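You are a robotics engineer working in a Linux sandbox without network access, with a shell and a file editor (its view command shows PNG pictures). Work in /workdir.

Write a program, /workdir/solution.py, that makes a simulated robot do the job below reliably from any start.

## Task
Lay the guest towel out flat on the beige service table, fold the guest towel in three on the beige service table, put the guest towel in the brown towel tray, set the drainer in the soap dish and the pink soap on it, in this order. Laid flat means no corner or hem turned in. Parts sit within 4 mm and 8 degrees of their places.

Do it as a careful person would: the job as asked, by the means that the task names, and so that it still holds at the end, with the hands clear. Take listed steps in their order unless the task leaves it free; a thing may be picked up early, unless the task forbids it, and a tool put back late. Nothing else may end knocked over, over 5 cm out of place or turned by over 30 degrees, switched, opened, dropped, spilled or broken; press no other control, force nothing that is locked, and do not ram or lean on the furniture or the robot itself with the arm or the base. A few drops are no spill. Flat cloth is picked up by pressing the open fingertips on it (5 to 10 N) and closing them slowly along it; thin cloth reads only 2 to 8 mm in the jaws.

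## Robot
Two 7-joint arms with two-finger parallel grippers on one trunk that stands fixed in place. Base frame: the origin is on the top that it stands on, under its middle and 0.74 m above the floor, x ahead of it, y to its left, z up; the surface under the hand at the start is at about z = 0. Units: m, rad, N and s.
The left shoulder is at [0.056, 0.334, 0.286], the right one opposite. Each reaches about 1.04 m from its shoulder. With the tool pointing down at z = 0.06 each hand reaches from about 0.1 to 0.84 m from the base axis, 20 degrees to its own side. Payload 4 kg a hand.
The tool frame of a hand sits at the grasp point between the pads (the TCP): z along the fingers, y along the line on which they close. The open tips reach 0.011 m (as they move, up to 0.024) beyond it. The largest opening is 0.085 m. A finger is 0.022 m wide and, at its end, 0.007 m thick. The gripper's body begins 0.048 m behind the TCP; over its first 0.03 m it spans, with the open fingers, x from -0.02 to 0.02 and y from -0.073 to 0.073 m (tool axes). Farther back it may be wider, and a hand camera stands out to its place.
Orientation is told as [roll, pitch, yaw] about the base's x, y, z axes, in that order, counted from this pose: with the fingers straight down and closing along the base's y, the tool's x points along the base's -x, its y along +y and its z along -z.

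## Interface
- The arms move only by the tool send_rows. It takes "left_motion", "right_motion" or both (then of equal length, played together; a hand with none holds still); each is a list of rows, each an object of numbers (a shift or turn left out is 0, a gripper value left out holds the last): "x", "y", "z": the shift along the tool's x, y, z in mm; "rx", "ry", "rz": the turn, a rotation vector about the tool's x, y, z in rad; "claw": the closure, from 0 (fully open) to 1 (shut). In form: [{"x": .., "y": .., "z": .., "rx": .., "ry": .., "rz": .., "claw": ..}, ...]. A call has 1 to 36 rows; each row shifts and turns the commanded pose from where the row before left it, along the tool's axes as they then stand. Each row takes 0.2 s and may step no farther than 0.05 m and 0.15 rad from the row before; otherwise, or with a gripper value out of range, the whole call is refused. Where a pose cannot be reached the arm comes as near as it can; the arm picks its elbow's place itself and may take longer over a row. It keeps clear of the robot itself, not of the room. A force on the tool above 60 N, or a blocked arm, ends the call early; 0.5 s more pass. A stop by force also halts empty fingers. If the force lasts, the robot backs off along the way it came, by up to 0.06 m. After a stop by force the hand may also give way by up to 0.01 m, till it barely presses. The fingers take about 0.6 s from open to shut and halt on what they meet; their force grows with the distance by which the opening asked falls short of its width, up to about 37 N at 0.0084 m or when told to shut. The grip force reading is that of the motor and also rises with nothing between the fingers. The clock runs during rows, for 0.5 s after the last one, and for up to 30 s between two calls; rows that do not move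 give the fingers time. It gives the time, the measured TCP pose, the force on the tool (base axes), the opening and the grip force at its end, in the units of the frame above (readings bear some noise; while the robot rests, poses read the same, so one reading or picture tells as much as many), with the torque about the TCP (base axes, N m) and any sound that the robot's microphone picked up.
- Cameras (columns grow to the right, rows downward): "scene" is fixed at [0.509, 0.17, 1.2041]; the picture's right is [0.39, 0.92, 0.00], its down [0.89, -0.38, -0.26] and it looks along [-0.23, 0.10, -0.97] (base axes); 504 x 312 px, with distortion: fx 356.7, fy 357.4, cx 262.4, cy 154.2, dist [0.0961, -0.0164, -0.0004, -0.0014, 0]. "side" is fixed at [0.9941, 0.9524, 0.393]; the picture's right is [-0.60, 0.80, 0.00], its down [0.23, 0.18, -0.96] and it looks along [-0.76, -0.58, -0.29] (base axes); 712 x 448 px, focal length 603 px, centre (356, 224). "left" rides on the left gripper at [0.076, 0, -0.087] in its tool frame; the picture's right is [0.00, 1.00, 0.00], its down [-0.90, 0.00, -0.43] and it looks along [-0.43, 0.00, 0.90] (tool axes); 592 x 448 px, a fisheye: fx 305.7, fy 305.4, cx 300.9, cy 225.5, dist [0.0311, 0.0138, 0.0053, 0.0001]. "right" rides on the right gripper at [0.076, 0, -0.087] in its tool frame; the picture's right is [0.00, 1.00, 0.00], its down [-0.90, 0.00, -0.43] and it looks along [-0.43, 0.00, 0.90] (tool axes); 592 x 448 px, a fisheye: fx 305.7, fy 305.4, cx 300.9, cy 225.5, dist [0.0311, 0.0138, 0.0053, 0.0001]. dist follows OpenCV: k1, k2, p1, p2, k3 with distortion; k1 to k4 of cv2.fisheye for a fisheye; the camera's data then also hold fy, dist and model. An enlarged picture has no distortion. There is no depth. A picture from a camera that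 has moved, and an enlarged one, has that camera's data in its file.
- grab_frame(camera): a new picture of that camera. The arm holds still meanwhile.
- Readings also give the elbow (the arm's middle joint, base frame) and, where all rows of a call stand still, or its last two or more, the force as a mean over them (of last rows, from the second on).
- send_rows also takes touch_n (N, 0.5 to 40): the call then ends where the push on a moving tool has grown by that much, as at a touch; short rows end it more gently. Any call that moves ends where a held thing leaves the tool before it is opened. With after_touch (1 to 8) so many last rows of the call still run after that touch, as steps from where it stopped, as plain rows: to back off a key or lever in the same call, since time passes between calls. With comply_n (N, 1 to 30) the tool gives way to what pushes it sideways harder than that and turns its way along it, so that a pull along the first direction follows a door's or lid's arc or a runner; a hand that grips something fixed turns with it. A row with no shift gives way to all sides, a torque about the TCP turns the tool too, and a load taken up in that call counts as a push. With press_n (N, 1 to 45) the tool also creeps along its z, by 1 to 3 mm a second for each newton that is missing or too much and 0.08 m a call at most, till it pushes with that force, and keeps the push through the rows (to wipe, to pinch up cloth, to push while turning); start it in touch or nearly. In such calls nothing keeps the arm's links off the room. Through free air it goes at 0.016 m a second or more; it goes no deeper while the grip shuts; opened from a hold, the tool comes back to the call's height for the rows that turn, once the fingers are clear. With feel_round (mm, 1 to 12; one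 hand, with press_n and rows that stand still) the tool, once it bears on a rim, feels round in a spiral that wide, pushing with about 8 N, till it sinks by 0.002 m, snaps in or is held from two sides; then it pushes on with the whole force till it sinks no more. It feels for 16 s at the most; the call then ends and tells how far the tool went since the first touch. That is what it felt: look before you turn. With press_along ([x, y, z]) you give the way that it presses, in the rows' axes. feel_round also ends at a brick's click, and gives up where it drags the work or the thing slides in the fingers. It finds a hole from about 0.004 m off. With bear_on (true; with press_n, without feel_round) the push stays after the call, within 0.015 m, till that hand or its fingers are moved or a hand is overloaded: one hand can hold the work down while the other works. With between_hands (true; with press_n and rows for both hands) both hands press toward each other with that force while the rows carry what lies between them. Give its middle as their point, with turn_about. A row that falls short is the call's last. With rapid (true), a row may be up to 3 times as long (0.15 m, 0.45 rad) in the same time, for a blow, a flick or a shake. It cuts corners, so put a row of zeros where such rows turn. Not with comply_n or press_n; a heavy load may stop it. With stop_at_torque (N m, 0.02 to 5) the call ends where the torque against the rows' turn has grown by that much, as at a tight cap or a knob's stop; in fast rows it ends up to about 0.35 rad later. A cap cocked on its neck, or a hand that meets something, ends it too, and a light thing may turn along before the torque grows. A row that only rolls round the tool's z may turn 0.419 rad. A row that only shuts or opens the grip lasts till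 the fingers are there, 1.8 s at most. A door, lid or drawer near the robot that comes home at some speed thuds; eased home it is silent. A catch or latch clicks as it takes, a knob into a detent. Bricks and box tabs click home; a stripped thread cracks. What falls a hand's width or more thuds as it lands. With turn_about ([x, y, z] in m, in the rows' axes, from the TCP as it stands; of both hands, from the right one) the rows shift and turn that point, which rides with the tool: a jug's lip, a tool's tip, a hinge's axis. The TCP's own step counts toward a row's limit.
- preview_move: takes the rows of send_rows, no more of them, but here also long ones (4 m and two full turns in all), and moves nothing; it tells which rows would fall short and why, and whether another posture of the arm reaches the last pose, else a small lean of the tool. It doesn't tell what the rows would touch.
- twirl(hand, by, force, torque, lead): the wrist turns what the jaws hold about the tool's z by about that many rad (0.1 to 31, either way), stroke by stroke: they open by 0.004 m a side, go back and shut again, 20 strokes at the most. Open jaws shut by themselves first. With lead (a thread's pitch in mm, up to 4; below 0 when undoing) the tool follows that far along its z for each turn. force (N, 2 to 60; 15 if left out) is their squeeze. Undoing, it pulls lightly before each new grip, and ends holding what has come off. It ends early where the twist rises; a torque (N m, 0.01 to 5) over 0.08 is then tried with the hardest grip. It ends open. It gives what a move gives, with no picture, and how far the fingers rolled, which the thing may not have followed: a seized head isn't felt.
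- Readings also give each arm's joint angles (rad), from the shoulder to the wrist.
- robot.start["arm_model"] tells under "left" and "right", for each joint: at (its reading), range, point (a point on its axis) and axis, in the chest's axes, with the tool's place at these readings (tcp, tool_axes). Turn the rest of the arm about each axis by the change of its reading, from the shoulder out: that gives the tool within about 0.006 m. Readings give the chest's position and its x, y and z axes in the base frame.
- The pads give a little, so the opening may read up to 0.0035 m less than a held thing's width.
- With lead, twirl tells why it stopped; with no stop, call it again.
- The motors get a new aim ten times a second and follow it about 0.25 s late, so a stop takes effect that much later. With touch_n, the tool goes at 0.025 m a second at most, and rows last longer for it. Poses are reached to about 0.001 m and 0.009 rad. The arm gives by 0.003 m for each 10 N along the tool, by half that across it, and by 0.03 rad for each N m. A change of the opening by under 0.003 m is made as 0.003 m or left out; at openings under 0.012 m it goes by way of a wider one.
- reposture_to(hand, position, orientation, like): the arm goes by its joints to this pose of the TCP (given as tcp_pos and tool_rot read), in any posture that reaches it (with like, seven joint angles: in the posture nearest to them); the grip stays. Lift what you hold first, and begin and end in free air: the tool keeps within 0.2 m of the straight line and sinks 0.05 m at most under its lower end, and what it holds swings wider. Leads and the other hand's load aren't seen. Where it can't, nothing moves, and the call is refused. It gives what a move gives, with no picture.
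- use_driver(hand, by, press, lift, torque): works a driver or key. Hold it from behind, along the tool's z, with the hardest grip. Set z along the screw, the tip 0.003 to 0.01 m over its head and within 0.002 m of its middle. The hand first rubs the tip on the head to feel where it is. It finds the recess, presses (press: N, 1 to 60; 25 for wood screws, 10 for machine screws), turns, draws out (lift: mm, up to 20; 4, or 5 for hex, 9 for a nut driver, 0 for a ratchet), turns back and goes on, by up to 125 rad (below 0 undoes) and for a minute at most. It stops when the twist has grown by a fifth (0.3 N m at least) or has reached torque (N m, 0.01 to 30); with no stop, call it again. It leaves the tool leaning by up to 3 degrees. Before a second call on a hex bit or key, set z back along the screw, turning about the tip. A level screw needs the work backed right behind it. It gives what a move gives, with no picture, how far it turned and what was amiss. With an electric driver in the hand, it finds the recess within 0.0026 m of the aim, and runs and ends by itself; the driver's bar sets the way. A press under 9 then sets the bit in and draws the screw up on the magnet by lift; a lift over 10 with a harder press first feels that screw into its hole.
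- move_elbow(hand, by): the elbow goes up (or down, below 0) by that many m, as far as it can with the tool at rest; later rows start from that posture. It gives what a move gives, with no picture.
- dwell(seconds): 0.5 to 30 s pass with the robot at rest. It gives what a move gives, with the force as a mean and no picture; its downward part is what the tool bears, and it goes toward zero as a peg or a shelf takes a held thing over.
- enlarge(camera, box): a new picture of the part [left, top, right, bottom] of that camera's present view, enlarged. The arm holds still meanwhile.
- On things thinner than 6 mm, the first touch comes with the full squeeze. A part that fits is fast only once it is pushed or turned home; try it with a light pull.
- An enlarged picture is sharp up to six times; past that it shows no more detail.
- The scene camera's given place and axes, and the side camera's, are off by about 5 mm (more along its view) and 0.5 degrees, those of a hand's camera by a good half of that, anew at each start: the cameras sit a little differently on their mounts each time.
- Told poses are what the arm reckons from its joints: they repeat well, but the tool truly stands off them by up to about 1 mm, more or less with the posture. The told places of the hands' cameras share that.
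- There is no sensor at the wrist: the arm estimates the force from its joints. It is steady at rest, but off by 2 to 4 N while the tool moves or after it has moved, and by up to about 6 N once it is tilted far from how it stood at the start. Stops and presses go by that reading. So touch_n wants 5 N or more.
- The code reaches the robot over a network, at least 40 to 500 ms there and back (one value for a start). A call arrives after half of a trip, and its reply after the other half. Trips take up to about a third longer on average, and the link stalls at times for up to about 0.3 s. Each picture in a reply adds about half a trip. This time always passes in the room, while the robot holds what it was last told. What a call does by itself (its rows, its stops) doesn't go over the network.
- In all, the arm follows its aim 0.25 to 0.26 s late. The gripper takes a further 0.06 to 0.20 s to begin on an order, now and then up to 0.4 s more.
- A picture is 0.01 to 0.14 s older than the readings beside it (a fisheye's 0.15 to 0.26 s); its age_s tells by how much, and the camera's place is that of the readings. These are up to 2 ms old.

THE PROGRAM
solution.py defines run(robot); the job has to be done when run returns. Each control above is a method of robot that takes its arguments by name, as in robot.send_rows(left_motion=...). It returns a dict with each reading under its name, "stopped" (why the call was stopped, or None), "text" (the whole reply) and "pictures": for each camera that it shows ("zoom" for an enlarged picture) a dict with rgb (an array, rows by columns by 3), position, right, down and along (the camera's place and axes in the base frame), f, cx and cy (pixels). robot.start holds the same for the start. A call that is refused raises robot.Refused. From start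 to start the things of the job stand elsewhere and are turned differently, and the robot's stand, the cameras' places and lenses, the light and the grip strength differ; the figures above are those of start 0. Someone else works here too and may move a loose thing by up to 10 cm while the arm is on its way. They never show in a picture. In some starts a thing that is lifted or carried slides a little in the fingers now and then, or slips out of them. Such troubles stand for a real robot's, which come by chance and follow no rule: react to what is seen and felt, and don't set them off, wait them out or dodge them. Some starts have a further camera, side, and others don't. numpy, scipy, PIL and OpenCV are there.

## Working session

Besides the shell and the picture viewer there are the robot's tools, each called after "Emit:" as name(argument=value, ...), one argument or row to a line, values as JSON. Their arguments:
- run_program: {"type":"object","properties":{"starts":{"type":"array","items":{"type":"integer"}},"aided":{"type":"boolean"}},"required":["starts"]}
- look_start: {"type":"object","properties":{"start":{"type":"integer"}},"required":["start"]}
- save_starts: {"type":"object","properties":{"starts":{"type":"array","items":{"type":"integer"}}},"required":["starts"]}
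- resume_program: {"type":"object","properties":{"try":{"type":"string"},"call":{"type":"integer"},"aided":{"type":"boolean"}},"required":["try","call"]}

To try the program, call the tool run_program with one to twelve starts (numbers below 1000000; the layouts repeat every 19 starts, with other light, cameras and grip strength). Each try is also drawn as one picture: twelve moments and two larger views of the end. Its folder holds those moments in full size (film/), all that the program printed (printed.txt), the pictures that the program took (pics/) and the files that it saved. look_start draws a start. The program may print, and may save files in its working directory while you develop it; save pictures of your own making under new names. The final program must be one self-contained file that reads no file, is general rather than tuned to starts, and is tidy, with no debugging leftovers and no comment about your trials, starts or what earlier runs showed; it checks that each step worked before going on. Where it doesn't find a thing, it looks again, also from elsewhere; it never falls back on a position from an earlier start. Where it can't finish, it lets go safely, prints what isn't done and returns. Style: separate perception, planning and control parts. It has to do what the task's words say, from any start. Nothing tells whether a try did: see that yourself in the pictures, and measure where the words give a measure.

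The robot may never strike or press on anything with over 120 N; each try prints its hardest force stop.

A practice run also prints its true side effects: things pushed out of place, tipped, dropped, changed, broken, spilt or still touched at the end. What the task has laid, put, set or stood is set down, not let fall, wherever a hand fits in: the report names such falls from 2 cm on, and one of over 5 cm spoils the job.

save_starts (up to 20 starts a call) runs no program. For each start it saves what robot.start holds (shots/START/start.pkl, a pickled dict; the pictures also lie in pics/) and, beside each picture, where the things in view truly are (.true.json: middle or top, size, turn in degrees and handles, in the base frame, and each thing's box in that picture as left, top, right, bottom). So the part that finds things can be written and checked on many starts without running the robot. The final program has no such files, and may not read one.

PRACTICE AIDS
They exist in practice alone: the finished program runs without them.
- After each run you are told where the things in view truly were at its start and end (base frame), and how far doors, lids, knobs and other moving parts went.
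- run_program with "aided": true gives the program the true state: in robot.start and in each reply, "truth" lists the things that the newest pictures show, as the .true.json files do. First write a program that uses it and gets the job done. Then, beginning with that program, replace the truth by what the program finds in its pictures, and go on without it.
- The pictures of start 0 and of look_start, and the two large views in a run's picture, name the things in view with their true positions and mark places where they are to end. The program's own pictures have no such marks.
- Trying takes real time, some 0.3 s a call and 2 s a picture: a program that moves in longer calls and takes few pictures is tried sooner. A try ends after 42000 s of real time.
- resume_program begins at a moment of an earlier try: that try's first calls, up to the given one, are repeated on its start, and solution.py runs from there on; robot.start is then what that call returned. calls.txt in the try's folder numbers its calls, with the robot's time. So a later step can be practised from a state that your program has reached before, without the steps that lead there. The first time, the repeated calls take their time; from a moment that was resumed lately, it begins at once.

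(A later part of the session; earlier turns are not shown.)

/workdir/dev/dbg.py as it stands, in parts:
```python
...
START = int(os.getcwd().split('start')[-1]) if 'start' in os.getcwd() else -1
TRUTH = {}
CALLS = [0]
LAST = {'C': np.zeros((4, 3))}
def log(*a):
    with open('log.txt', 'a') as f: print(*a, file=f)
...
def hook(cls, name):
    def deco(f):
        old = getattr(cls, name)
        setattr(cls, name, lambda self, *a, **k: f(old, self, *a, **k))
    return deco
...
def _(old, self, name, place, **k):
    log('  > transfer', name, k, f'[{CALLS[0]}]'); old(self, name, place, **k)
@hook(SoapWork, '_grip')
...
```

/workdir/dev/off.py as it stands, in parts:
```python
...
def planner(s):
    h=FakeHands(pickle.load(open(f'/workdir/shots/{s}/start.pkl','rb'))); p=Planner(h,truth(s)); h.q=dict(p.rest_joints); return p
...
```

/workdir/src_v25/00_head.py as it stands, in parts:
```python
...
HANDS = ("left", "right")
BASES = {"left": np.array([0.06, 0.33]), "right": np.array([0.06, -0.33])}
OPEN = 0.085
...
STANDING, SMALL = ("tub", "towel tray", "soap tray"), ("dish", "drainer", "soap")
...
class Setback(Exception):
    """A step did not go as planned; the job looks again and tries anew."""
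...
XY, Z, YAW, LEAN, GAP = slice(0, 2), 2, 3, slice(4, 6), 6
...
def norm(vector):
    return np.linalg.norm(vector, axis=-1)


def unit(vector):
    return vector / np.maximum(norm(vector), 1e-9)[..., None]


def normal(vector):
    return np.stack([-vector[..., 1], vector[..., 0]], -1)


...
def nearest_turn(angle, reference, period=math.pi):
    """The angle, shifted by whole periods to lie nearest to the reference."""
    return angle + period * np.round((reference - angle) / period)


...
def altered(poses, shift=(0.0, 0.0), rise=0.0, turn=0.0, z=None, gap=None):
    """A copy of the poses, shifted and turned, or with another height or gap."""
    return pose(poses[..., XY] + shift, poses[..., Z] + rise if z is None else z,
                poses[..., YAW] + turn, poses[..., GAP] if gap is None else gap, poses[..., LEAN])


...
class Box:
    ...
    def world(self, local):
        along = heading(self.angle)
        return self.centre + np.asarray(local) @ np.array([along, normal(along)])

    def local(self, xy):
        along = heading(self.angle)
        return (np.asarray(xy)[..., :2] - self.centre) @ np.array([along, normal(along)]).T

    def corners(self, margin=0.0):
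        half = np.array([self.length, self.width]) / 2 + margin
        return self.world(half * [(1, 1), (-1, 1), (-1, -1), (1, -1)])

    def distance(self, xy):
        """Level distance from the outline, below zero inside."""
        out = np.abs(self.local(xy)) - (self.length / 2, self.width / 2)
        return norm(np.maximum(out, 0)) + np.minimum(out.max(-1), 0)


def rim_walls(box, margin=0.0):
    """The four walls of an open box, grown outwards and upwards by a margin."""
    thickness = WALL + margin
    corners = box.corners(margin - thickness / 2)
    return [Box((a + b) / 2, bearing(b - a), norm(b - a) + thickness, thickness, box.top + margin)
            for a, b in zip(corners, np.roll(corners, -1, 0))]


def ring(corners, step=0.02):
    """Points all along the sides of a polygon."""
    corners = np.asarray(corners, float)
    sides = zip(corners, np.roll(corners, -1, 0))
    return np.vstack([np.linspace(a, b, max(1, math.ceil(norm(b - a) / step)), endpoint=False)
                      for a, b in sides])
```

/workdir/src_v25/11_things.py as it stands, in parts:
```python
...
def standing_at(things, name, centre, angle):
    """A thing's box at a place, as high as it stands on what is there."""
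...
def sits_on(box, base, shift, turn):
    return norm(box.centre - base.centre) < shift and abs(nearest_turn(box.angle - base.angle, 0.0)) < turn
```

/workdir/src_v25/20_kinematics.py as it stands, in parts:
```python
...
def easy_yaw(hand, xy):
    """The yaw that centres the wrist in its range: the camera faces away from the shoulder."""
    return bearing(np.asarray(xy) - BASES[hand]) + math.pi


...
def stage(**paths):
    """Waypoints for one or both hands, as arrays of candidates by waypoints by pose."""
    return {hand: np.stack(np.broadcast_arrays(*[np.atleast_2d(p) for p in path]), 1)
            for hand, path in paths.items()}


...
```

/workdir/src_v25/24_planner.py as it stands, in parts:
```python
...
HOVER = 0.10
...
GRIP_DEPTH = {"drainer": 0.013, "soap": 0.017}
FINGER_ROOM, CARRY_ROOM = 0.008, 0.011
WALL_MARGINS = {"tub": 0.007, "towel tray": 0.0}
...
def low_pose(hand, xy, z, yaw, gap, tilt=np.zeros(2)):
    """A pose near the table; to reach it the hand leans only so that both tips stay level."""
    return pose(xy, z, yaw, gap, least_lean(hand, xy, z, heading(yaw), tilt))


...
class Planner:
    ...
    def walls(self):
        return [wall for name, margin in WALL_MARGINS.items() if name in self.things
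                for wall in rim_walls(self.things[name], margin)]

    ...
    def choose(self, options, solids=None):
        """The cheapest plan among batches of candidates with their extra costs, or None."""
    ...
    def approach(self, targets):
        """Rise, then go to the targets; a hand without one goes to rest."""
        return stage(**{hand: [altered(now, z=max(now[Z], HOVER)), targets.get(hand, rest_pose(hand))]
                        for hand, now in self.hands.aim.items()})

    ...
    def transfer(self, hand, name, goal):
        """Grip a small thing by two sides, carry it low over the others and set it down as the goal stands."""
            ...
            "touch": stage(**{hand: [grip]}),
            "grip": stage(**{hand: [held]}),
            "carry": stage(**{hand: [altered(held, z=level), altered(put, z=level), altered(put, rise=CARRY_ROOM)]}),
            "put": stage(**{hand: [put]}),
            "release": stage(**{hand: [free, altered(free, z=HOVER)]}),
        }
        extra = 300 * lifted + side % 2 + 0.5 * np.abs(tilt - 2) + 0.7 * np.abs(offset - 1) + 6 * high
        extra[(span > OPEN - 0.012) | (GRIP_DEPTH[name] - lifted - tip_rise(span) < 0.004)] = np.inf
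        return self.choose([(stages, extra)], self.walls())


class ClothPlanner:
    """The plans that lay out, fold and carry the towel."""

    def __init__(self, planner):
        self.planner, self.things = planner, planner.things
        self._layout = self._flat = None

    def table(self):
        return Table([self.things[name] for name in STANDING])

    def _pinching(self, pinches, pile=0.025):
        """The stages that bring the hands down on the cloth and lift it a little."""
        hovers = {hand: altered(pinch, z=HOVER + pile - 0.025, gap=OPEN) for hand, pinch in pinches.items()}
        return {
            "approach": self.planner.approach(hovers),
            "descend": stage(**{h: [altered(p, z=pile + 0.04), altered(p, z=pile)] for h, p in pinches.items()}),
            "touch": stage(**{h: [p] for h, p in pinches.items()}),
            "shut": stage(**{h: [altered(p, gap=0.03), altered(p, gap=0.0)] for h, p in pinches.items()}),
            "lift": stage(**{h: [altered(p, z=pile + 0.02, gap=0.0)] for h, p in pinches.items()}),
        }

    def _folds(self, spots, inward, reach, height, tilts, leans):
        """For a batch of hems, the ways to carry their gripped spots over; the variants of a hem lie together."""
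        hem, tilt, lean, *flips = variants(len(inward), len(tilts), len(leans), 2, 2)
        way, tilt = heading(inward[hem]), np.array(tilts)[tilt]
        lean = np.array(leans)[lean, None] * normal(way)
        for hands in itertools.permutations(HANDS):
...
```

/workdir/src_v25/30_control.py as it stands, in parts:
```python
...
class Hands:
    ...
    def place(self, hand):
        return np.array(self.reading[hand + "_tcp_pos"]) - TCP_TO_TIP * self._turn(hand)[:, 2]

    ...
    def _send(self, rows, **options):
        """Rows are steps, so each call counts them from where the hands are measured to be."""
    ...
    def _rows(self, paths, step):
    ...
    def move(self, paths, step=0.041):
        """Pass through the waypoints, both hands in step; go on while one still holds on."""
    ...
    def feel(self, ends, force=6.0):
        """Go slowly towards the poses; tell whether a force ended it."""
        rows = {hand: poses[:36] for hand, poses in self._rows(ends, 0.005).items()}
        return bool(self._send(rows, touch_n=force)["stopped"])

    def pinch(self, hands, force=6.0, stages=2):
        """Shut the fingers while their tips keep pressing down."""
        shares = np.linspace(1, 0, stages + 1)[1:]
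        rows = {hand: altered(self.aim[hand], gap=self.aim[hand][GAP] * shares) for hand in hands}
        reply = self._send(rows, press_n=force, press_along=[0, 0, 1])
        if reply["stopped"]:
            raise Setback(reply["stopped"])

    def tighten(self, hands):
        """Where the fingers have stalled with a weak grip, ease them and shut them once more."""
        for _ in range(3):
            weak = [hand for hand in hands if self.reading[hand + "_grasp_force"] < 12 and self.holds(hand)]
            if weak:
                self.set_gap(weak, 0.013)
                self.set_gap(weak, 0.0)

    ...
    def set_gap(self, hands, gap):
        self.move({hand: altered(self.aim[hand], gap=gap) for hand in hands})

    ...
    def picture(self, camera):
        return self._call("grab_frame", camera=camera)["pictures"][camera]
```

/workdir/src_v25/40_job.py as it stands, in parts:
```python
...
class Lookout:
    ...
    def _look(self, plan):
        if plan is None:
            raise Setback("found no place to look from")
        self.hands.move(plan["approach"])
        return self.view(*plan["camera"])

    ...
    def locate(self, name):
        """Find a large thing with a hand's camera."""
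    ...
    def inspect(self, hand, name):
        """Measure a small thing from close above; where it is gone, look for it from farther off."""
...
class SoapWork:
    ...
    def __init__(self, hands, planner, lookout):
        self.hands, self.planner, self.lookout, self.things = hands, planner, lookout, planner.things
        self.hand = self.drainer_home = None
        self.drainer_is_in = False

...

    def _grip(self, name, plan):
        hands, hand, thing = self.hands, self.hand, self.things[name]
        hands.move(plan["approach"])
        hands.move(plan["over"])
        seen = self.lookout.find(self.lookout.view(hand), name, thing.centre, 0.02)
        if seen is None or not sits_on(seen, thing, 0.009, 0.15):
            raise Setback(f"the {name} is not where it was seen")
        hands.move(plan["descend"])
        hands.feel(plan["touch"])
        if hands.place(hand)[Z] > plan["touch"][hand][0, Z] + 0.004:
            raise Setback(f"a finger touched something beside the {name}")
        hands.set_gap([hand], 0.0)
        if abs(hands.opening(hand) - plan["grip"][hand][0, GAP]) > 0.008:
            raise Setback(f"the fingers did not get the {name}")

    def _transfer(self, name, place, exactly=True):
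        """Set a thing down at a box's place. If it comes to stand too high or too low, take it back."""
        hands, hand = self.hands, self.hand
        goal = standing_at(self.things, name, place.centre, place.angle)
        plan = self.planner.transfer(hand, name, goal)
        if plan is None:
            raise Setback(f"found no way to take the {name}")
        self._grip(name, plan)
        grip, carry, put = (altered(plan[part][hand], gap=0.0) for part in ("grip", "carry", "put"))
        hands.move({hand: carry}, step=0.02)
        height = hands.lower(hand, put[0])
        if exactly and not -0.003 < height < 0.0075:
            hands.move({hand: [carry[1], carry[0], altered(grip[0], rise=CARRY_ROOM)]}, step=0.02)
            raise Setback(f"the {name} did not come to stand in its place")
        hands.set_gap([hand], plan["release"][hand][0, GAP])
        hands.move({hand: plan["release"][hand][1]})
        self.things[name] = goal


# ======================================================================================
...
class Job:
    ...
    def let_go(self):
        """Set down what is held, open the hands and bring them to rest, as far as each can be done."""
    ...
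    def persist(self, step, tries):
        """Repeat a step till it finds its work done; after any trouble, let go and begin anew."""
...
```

View /workdir/view/m1.jpg

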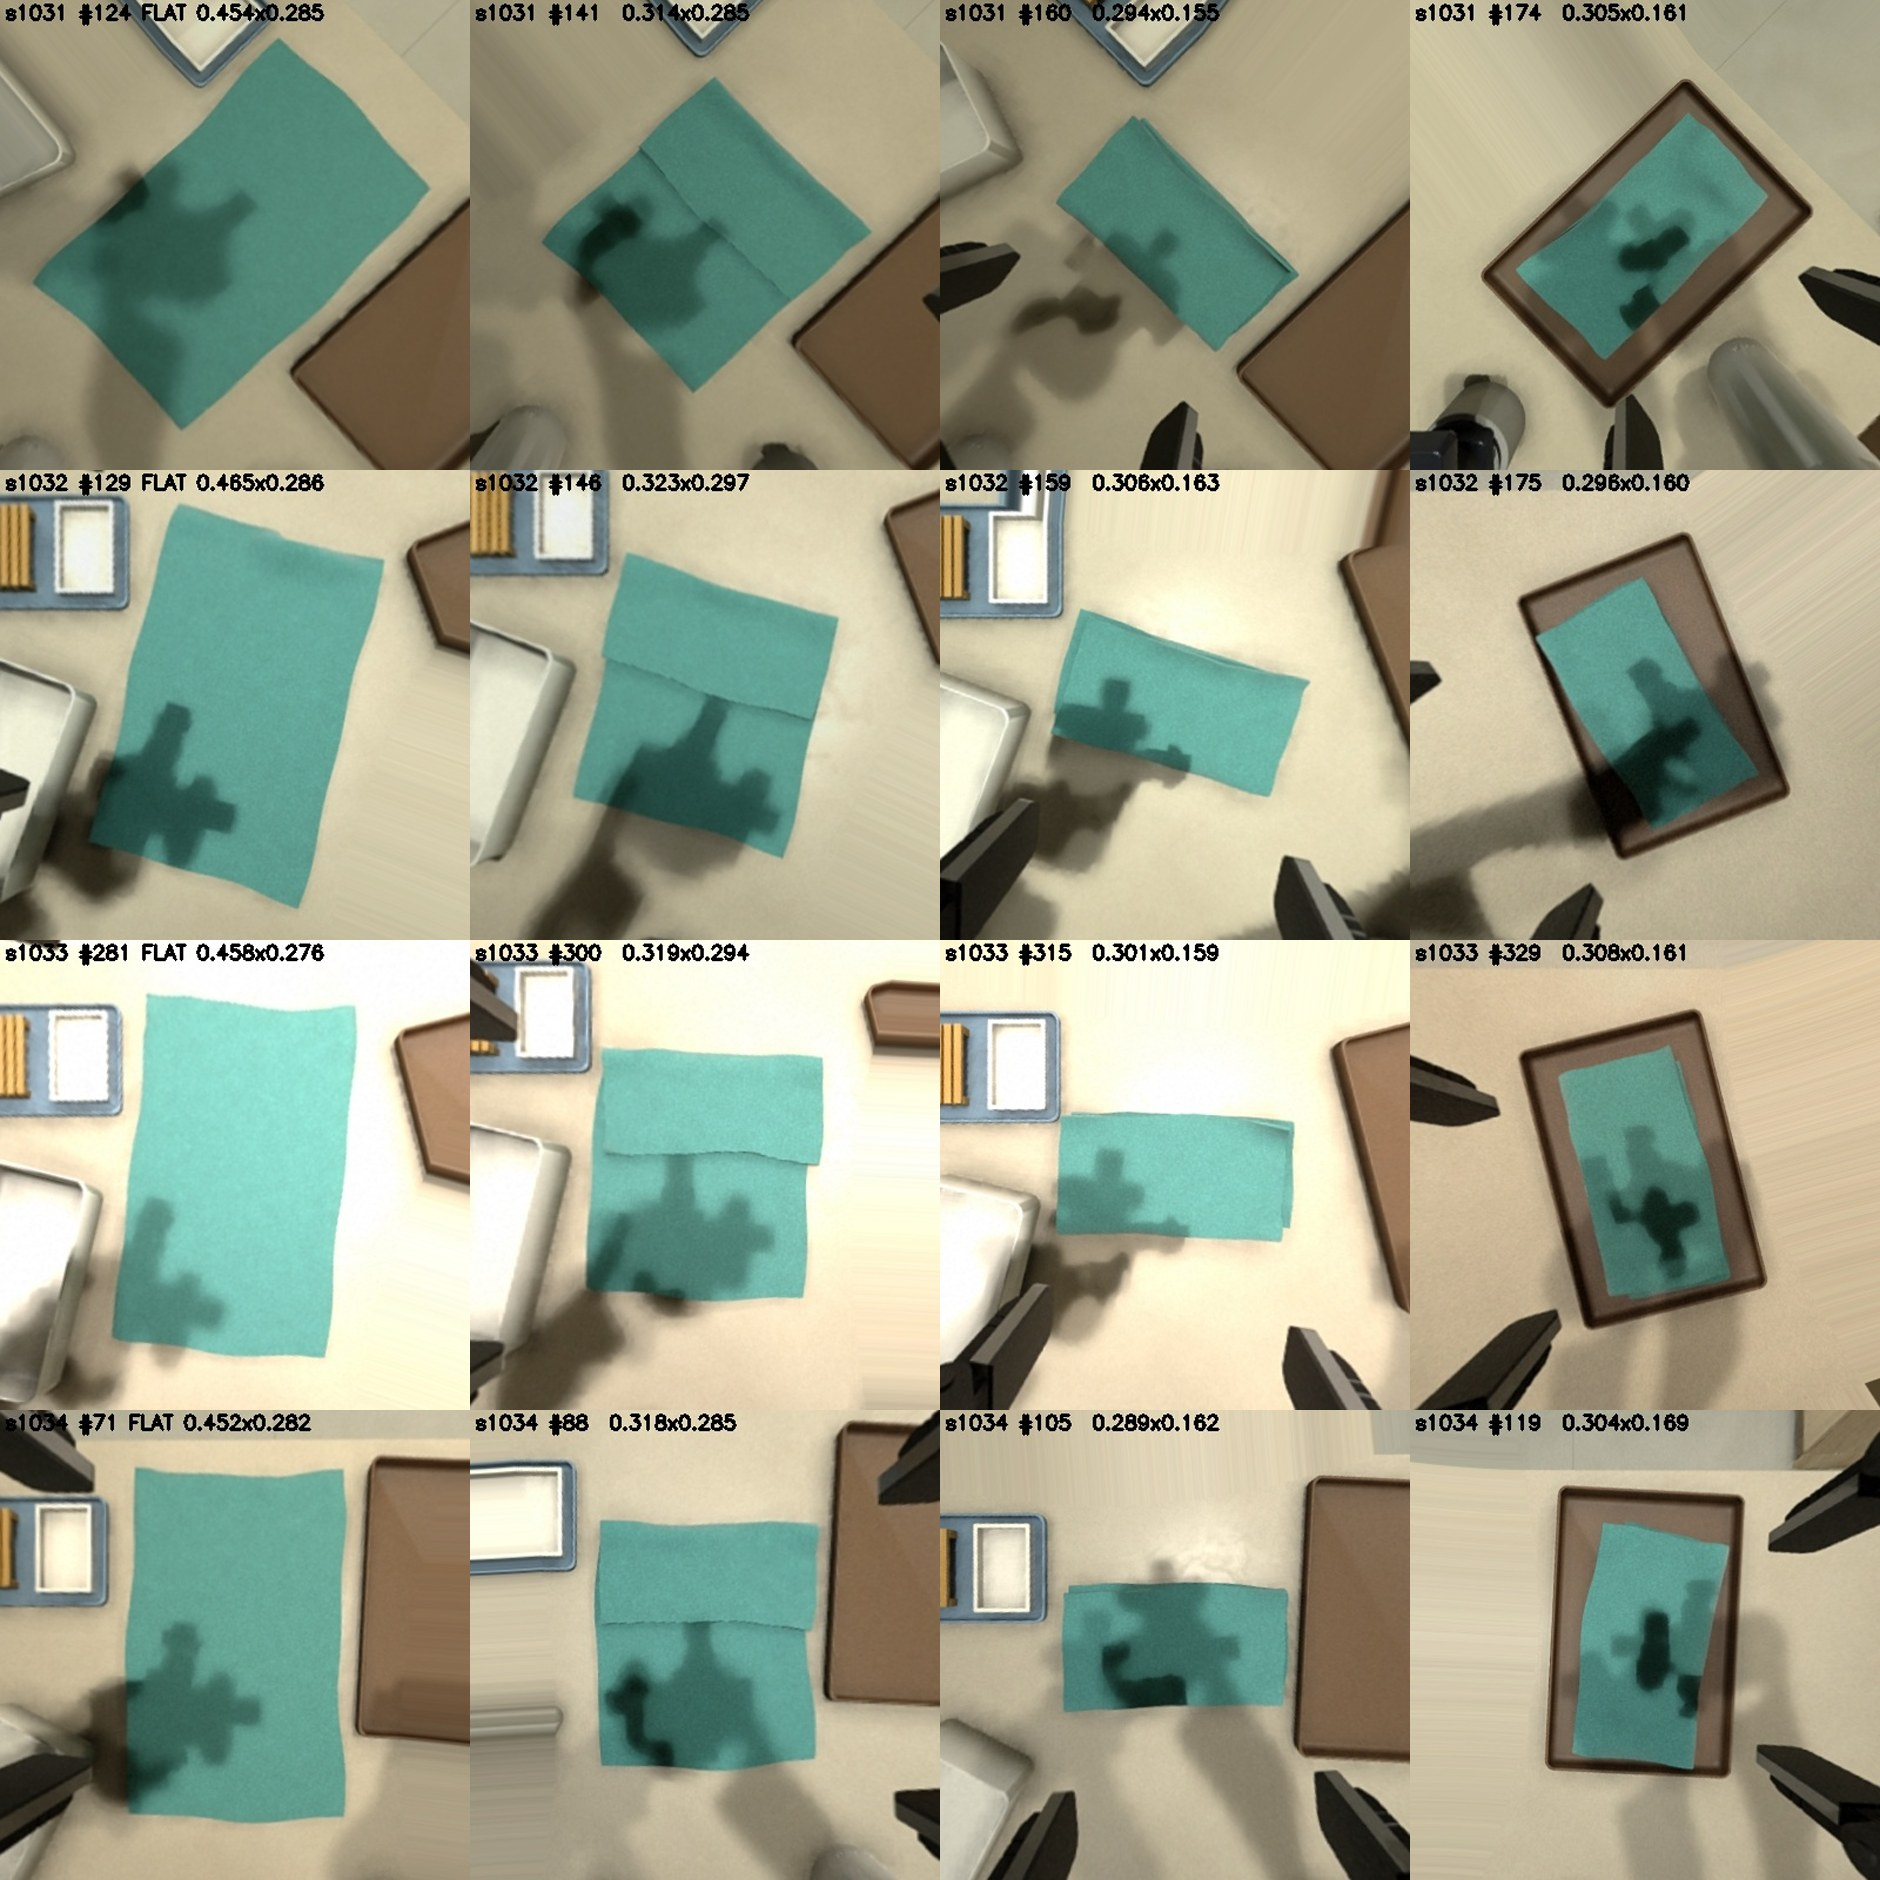

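View /workdir/view/m2.jpg

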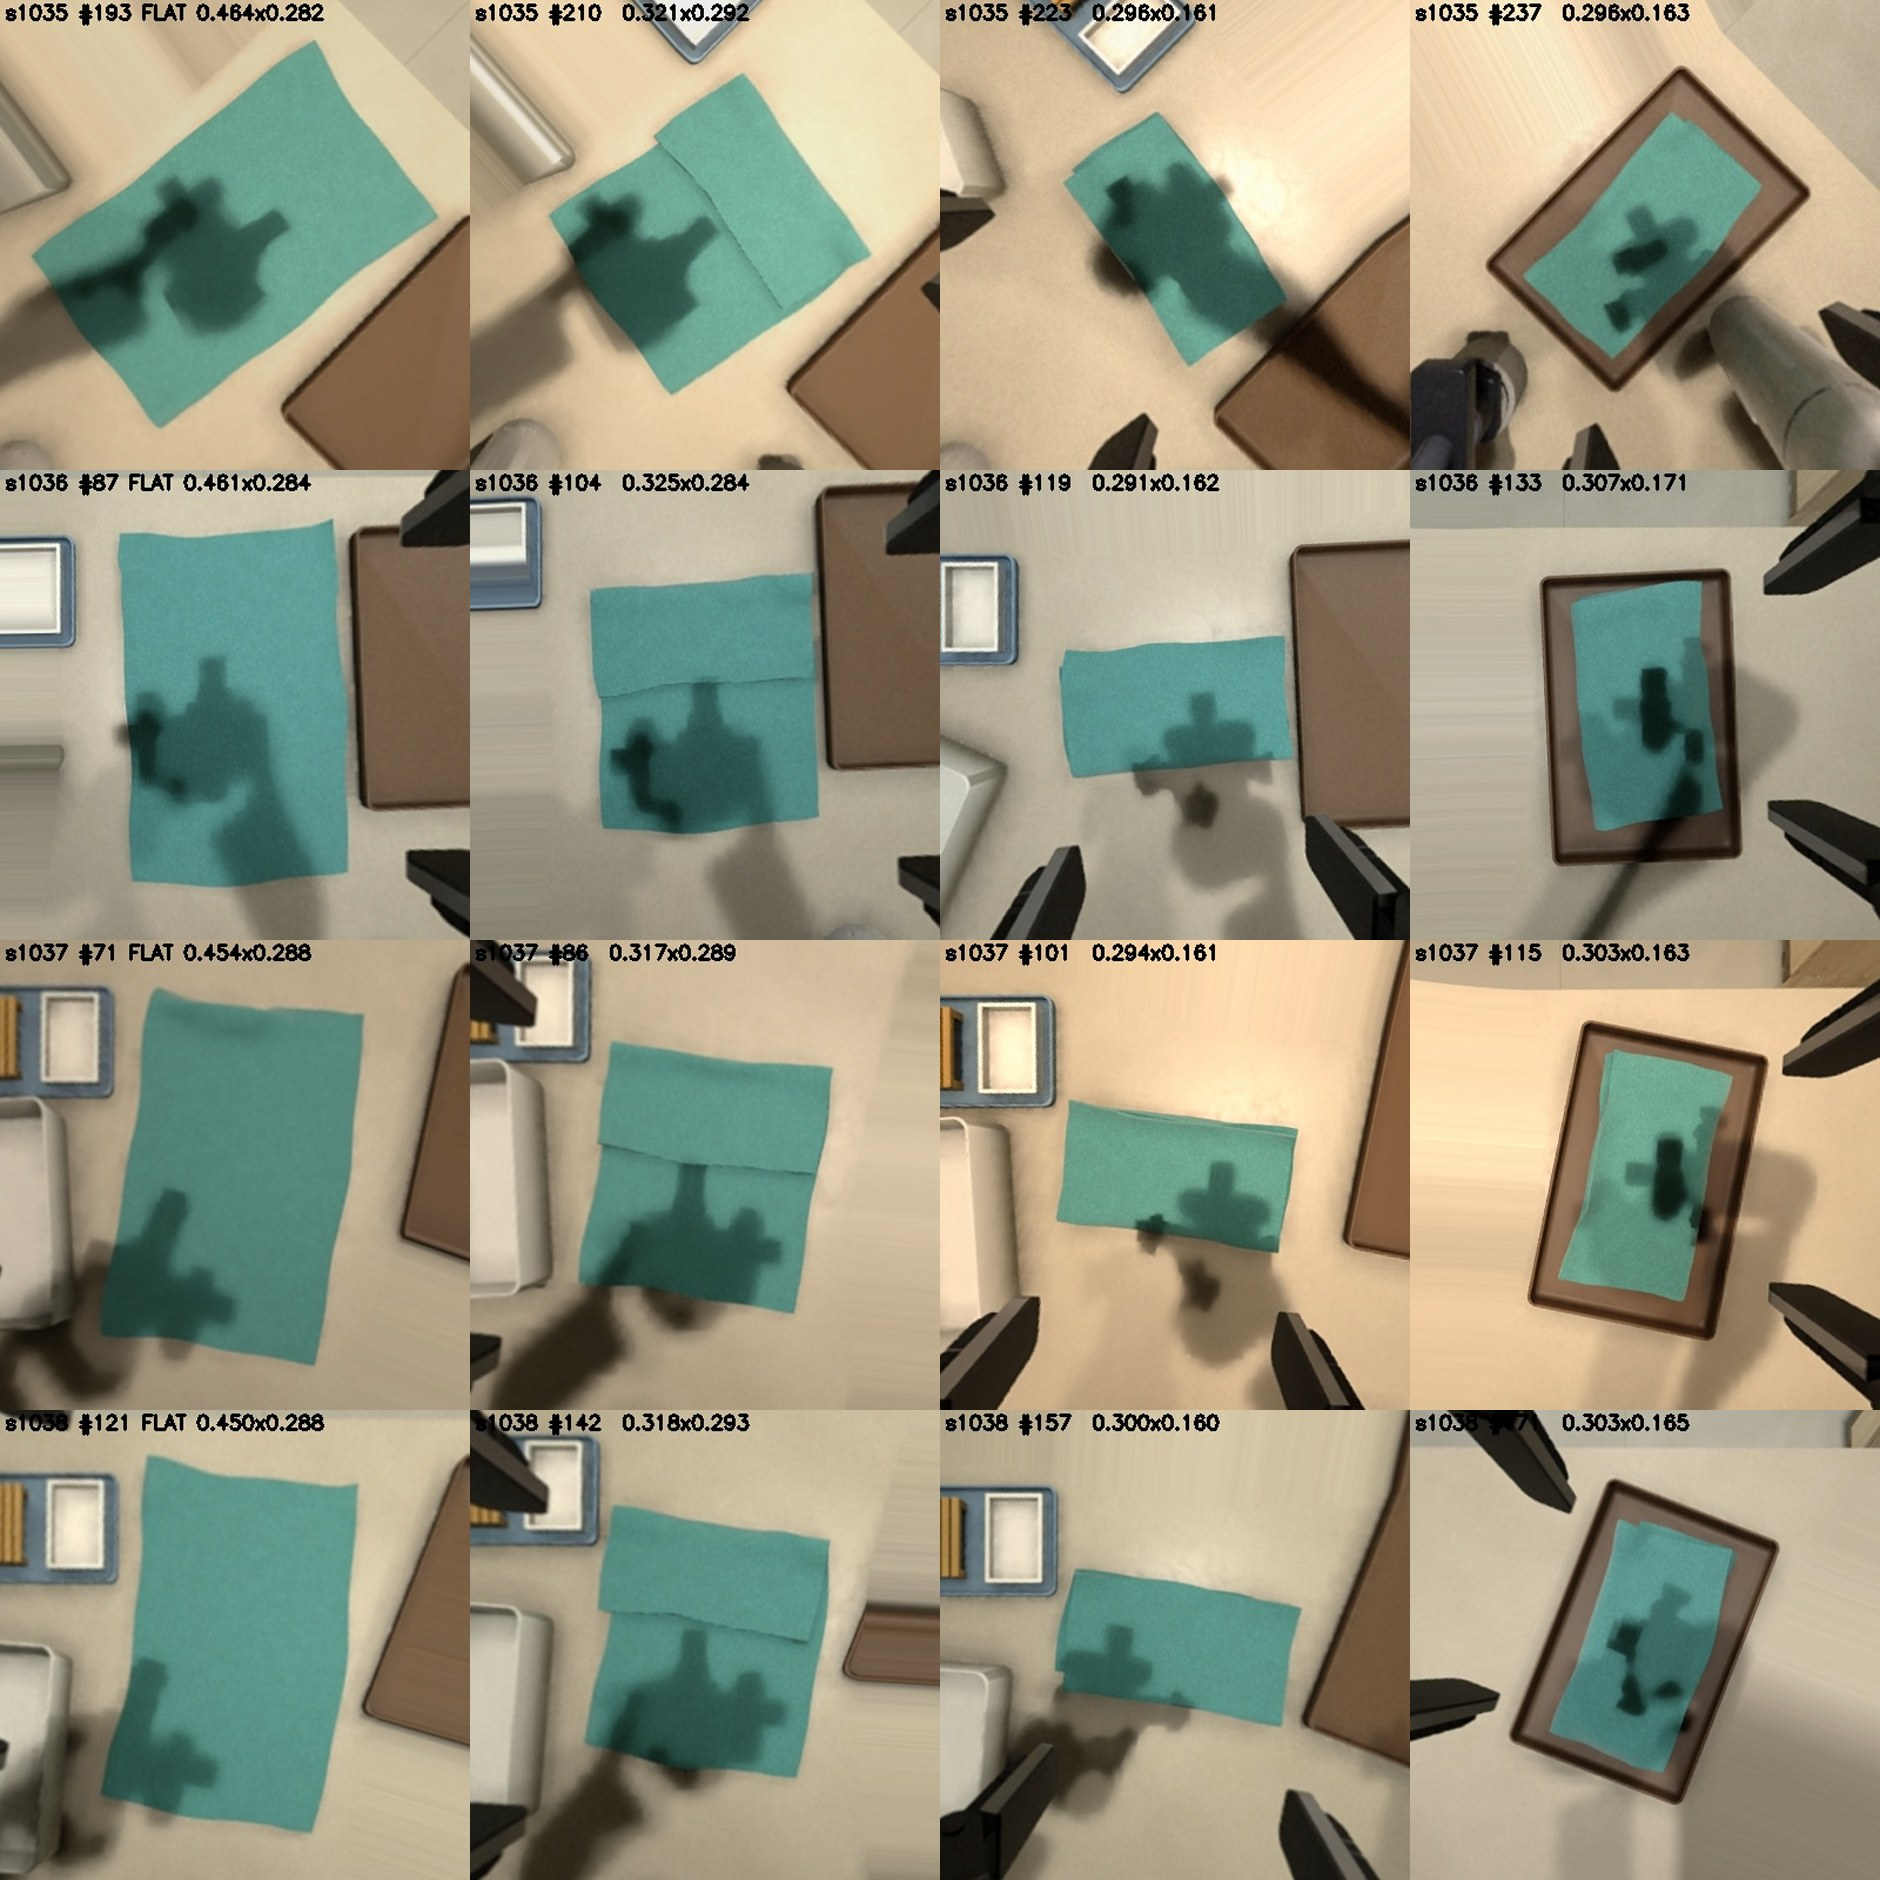

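View /workdir/view/m3.jpg

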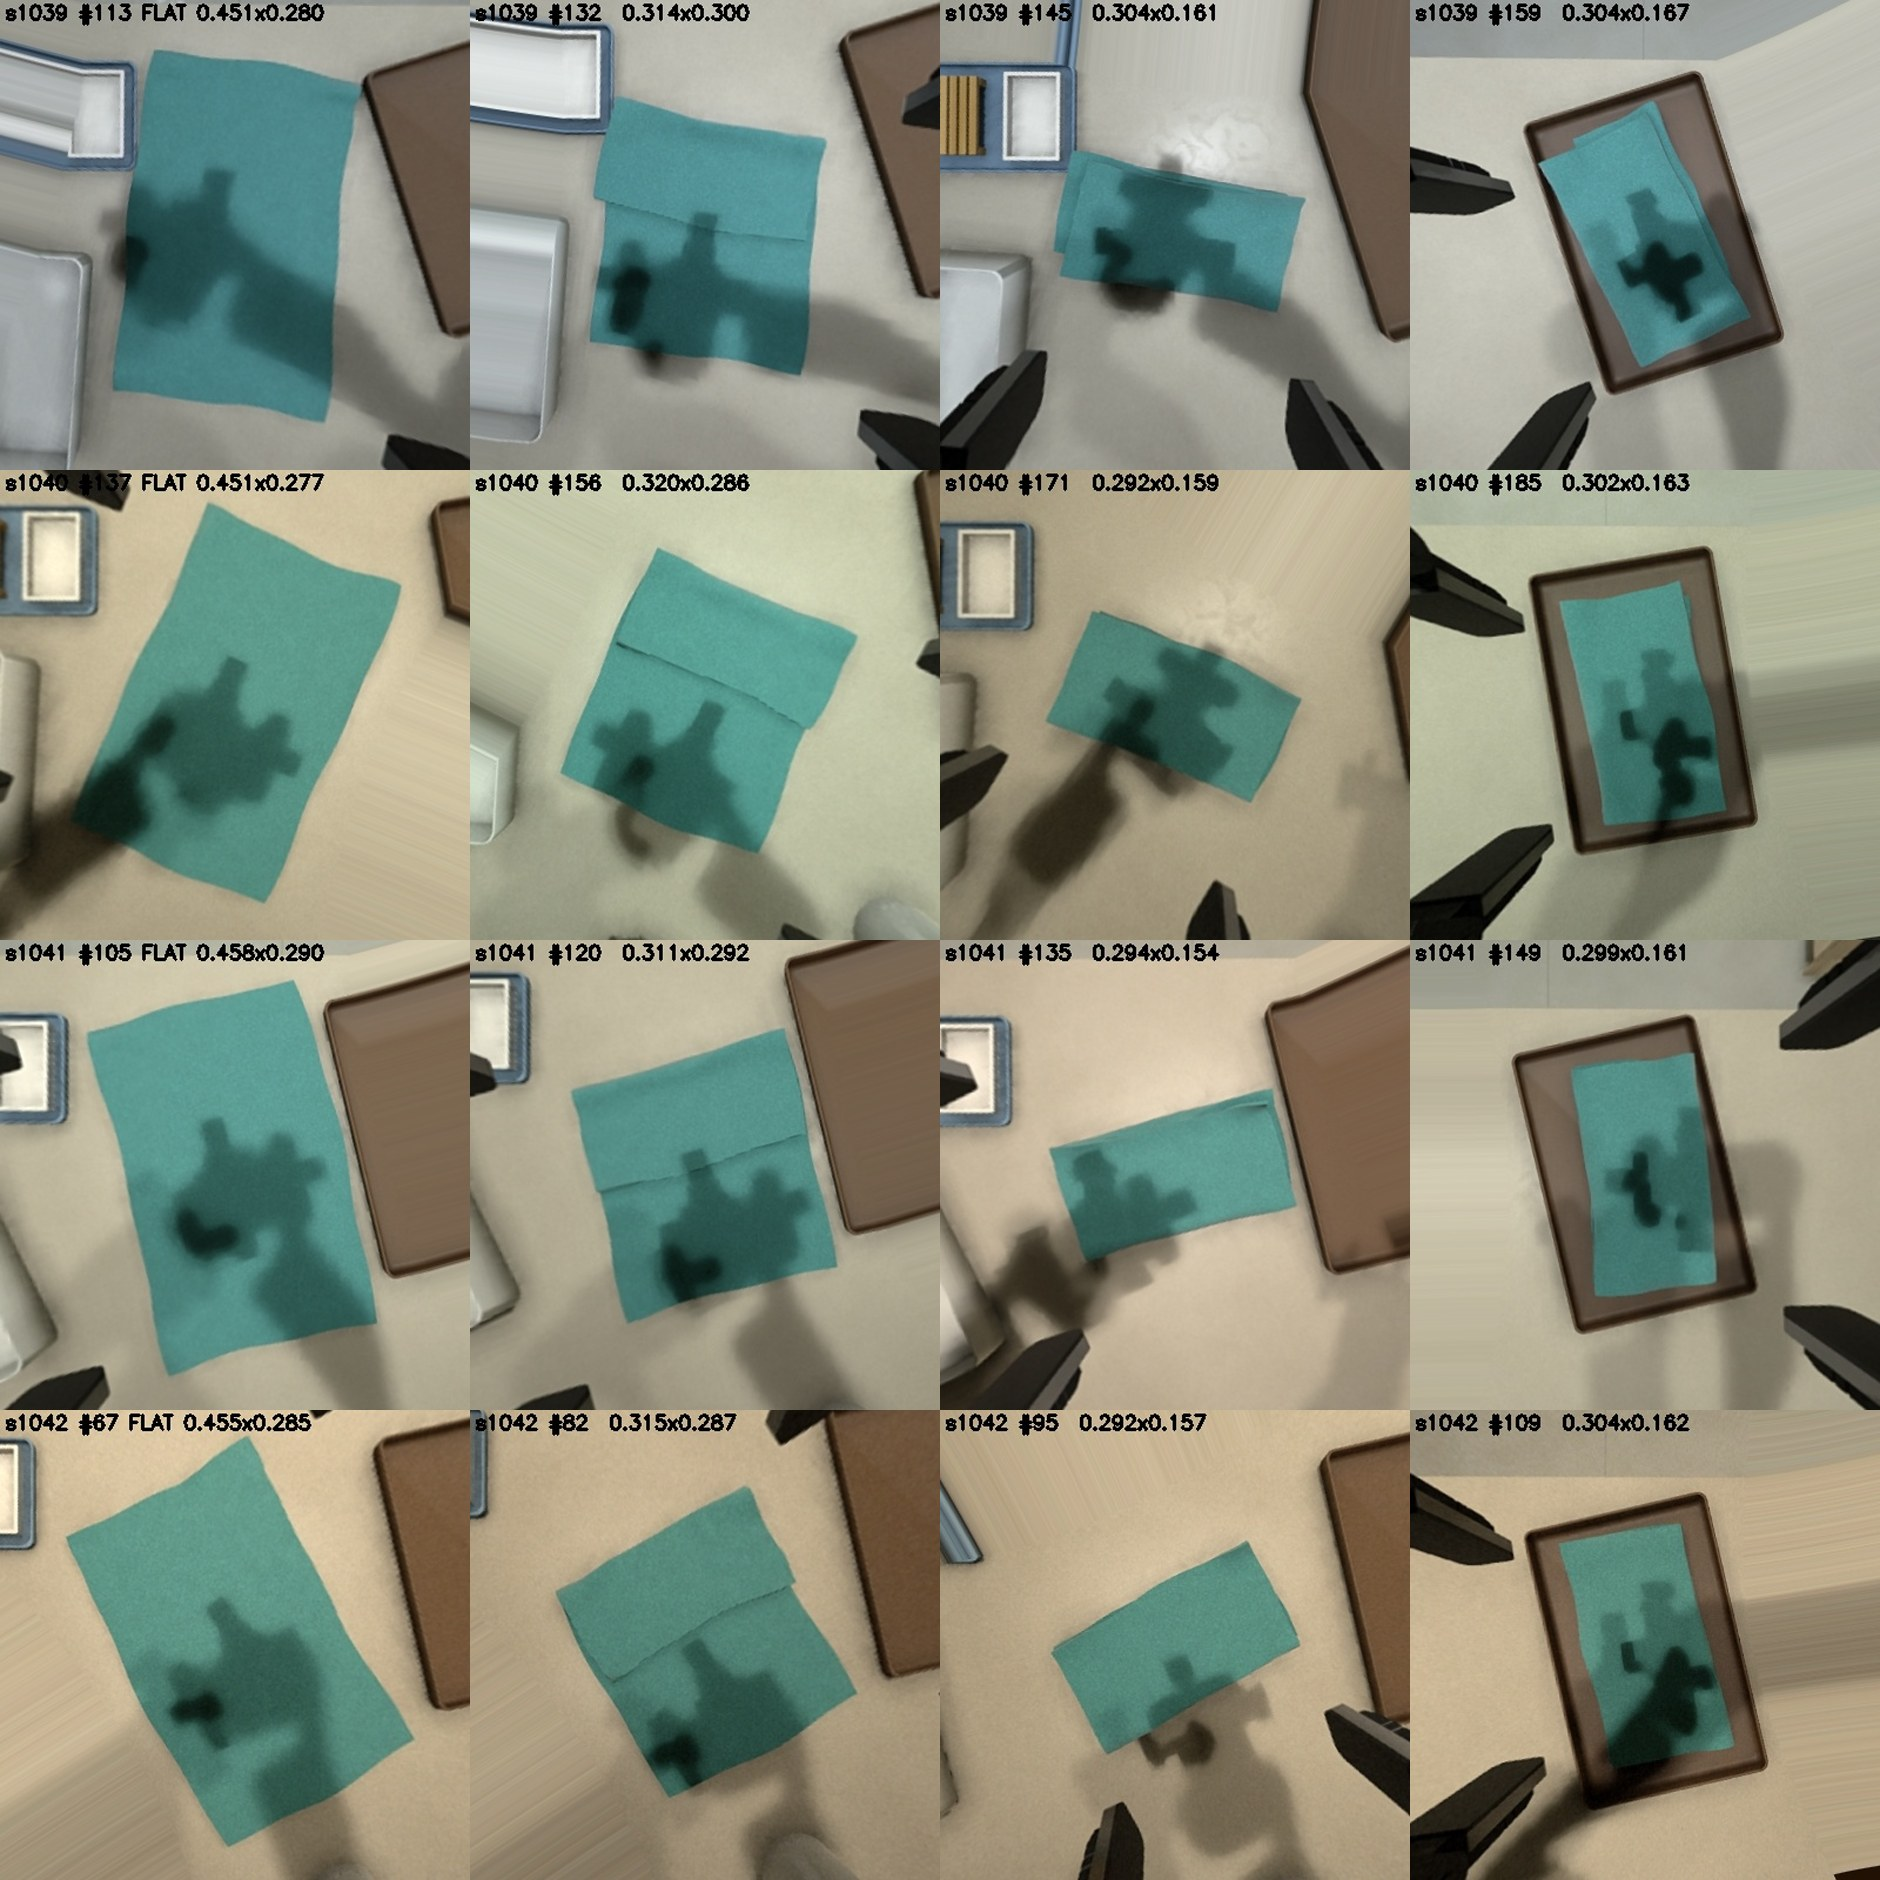

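```bash
cd /workdir; python3 - <<'E'
import re
p='src/24_planner.py'; s=open(p).read()
s=s.replace('''        return self.choose([(stages, extra)], self.walls())

''','''        return self.choose([(stages, extra)], self.walls())

    def free_place(self, name):
        """A small thing's box where it has the most room on the soap tray."""
        tray = self.things["soap tray"]
        spots = tray.world(np.linspace((-tray.length / 2, 0.0), (tray.length / 2, 0.0), 53))
        others = [self.things[other] for other in SMALL if other != name] + rim_walls(tray)
        rooms = np.min([box.distance(spots) for box in others], 0)
        roomiest = spots[rooms > rooms.max() - 0.002]
        centre = roomiest[norm(roomiest - self.things[name].centre).argmin()]
        return standing_at(self.things, name, centre, tray.angle + math.pi / 2)

    def slide(self, hand, name):
        """Set both fingertips on a small thing and draw it towards its free place."""
        thing = self.things[name]
        way = self.free_place(name).centre - thing.centre
        yaw = nearest_turn(thing.angle + math.pi / 2, easy_yaw(hand, thing.centre) - math.pi / 2) + [0, math.pi]
        start = low_pose(hand, thing.centre, thing.top - 0.005, yaw, thing.length / 3)
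        end = altered(start, unit(way) * min(norm(way), LONGEST_SLIDE))
        stages = {
            "approach": self.approach({hand: altered(start, z=HOVER)}),
            "descend": stage(**{hand: [altered(start, rise=0.035)]}),
            "touch": stage(**{hand: [start]}),
            "slide": stage(**{hand: [end]}),
            "release": stage(**{hand: [altered(end, z=HOVER), altered(end, z=HOVER, gap=OPEN)]}),
        }
        return self.choose([(stages, np.zeros(2))], self.walls())

''',1)
s=s.replace("FINGER_ROOM, CARRY_ROOM = 0.008, 0.011","FINGER_ROOM, CARRY_ROOM, LONGEST_SLIDE = 0.008, 0.011, 0.05")
open(p,'w').write(s)

p='src/30_control.py'; s=open(p).read()
old=s[s.index("    def pinch("):s.index("    def tighten(")]
new='''    def _press(self, rows, force):
        reply = self._send(rows, press_n=force, press_along=[0, 0, 1])
        if reply["stopped"]:
            raise Setback(reply["stopped"])

    def pinch(self, hands):
        """Shut the fingers while their tips keep pressing down."""
        self._press({hand: altered(self.aim[hand], gap=self.aim[hand][GAP] * np.array([0.5, 0.0])) for hand in hands}, 6.0)

    def rub(self, hand, target):
        """Go slowly to over the target while the fingertips keep pressing down."""
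        self._press(self._rows({hand: altered(target, z=self.aim[hand][Z])}, 0.003), 6.0)

'''
s=s.replace(old,new)
open(p,'w').write(s)
E
grep -n "class SoapWork" -A75 src/40_job.py | head -5; cat build.sh
```

```text
298:class SoapWork:
299-    """Each step measures the parts and sets the next one in its place."""
300-
301-    def __init__(self, hands, planner, lookout):
302-        self.hands, self.planner, self.lookout, self.things = hands, planner, lookout, planner.things
#!/bin/bash
cd /workdir; cat src/*.py "$@" > solution.py; python3 -m py_compile solution.py && wc -l solution.py
```

```bash
cd /workdir; python3 - <<'E'
p='src/40_job.py'; s=open(p).read()
a=s.index("        self.hand = self.drainer_home = None"); b=s.index("    def _grip(self, name, plan):")
s=s[:a]+'''        self.hand, self.drainer_is_in = None, False

    def step(self):
        """True once the drainer is in the dish with the soap square on it."""
        if self.hand is None:
            tray = self.lookout.locate("soap tray")
            hand = min(HANDS, key=lambda hand: norm(BASES[hand] - tray.centre))
            for name in SMALL:
                self.lookout.inspect(hand, name)
            self.hand = hand
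        drainer = self.lookout.inspect(self.hand, "drainer")
        self.drainer_is_in &= sits_on(drainer, self.things["dish"], 0.008, 0.12)
        if self.drainer_is_in and sits_on(self.lookout.inspect(self.hand, "soap"), drainer, 0.002, 0.07):
            return True
        name = "soap" if self.drainer_is_in else "drainer"
        if self._may_lean(name):
            self._transfer(name, self.planner.free_place(name), exactly=False)
        elif self.drainer_is_in:
            self._transfer(name, drainer)
        else:
            self.drainer_is_in = self._transfer(name, self.lookout.inspect(self.hand, "dish"))
        return False

    def _may_lean(self, name):
        """Whether a thing reaches over the dish and is not borne by the drainer, so that it may stand askew."""
        thing = self.things[name]
        borne = name == "soap" and self.things["drainer"].distance(thing.centre) < -0.008
        return not borne and self.things["dish"].distance(ring(thing.corners(), 0.01)).min() < 0

    def _slide_clear(self, name):
        """Draw a thing that the fingers can't get round to where they can."""
        hands, plan = self.hands, self.planner.slide(self.hand, name)
        if plan is None:
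            raise Setback(f"found no way to take the {name}")
        hands.move(plan["approach"])
        hands.move(plan["descend"])
        if not hands.feel(plan["touch"]):
            raise Setback(f"the {name} is not where it was seen")
        hands.rub(self.hand, plan["slide"][self.hand][0])
        hands.move(plan["release"])

'''+s[b:]
s=s.replace('''        """Set a thing down at a box's place. If it comes to stand too high or too low, take it back."""
''','''        """Set a thing down at a box's place; False if it had to be slid clear first.

        If it comes to stand too high or too low, it is taken back.
        """
''')
s=s.replace('''        if plan is None:
            raise Setback(f"found no way to take the {name}")
        self._grip(name, plan)''','''        if plan is None:
            self._slide_clear(name)
            return False
        self._grip(name, plan)''')
s=s.replace('''        self.things[name] = goal
''','''        self.things[name] = goal
        return True
''')
open(p,'w').write(s)
p='src/24_planner.py'; s=open(p).read()
s=s.replace("thing.top - 0.005, yaw, thing.length / 3)","thing.top - 0.01, yaw, thing.length / 3)").replace("altered(start, rise=0.035)","altered(start, rise=0.04)")
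open(p,'w').write(s)
p='dev/dbg.py'; s=open(p).read()
s=s.replace("f'[{CALLS[0]}]'); old(self, name, place, **k)","f'[{CALLS[0]}]'); return old(self, name, place, **k)")
open(p,'w').write(s)
E
cat > dev/drop.py <<'E'


def state(tag):
    out = []
    for n in ('soap dish', 'soap drainer', 'guest soap'):
        t = TRUTH.get(n, {})
        tray = LAST['job'].planner.things['soap tray']
        if t: out.append(f"{n.split()[1]} {tray.local(np.array(t['centre'][:2]))*1e3} z {t['centre'][2]*1e3:.0f} yaw {t['yaw']}")
    log('ST', tag, f'[{CALLS[0]}]', ' | '.join(out))
@hook(SoapWork, '_slide_clear')
def _(old, self, name):
    state('before slide ' + name); old(self, name); self.hands.picture('scene'); state('after slide')
@hook(Hands, 'rub')
def _(old, self, hand, target):
    a = self.place(hand); old(self, hand, target); log('     rub', a, '->', self.place(hand), self.reading[hand+'_wrist_force'])
def stage_drop(job, name, base, distance, rng):
    S, hands = job.soap, job.hands
    hand = S.hand
    for _ in range(4):
        try:
            thing = job.lookout.inspect(hand, name)
            b = job.planner.things[base]
            plan = job.planner.transfer(hand, name, standing_at(job.planner.things, name, b.centre, b.angle))
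            S._grip(name, plan)
            carry = altered(plan['carry'][hand], gap=0.0)
            way = unit(carry[0, XY] - carry[1, XY])
            at = altered(carry[1], way * distance + normal(way) * rng.uniform(-0.008, 0.008), turn=rng.uniform(-0.12, 0.12))
            hands.move({hand: [carry[0], at]}, step=0.02)
            hands.set_gap([hand], OPEN)
            hands.move({hand: altered(hands.aim[hand], z=HOVER)})
            break
        except Setback as e:
            log('staging trouble', e); job.let_go()
    job.let_go()
    hands.picture('scene'); state(f'DROPPED {name} at {distance*1e3:.0f}')
def run(robot):
    job = Job(robot); job.persist(job.survey, 3)
    rng = np.random.default_rng(START + SEED)
    S, things = job.soap, job.planner.things
    tray = things['soap tray']
    S.hand = hand = min(HANDS, key=lambda hand: norm(BASES[hand] - tray.centre))
    for name in SMALL: job.lookout.inspect(hand, name)
    homes = dict(things)
    for round_ in range(ROUNDS):
        stage_drop(job, 'drainer', 'dish', rng.uniform(0.008, 0.08), rng)
        n = [0]
        def step():
            n[0] += 1; S.step(); return S.drainer_is_in
        ok = job.persist(step, 8); job.lookout.inspect(hand, 'drainer'); state(f'RESULT drainer ok {ok} steps {n[0]}')
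        if not ok: break
        stage_drop(job, 'soap', 'drainer', rng.uniform(0.022, 0.07), rng)
        n = [0]
        def step():
            n[0] += 1; return S.step()
        ok = job.persist(step, 8); state(f'RESULT soap ok {ok} steps {n[0]}')
        if not ok or round_ == ROUNDS - 1: break
        for name in ('soap', 'drainer'):
            def back():
                job.lookout.inspect(hand, name); return S._transfer(name, homes[name], exactly=False)
            job.persist(back, 4)
        S.drainer_is_in = False
    job.let_go()
SEED, ROUNDS = 0, 2
E
./build.sh dev/dbg.py dev/drop.py; awk 'length>120' src/*.py
```

```text
2088 solution.py
        self._press({hand: altered(self.aim[hand], gap=self.aim[hand][GAP] * np.array([0.5, 0.0])) for hand in hands}, 6.0)
```

```bash
cd /workdir; python3 - <<'E'
p='src/30_control.py'; s=open(p).read()
s=s.replace('''        self._press({hand: altered(self.aim[hand], gap=self.aim[hand][GAP] * np.array([0.5, 0.0])) for hand in hands}, 6.0)
''','''        self._press({hand: altered(self.aim[hand], gap=self.aim[hand][GAP] * np.array([0.5, 0.0])) for hand in hands})
''').replace("0.003), 6.0)","0.003))").replace("def _press(self, rows, force):","def _press(self, rows, force=6.0):")
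open(p,'w').write(s)
E
./build.sh dev/dbg.py dev/drop.py; awk 'length>120' src/*.py; sed -n '/def _press/,/def tighten/p' src/30_control.py
```

```text
2088 solution.py
    def _press(self, rows, force=6.0):
        reply = self._send(rows, press_n=force, press_along=[0, 0, 1])
        if reply["stopped"]:
            raise Setback(reply["stopped"])

    def pinch(self, hands):
        """Shut the fingers while their tips keep pressing down."""
        self._press({hand: altered(self.aim[hand], gap=self.aim[hand][GAP] * np.array([0.5, 0.0])) for hand in hands})

    def rub(self, hand, target):
        """Go slowly to over the target while the fingertips keep pressing down."""
        self._press(self._rows({hand: altered(target, z=self.aim[hand][Z])}, 0.003))

    def tighten(self, hands):
```

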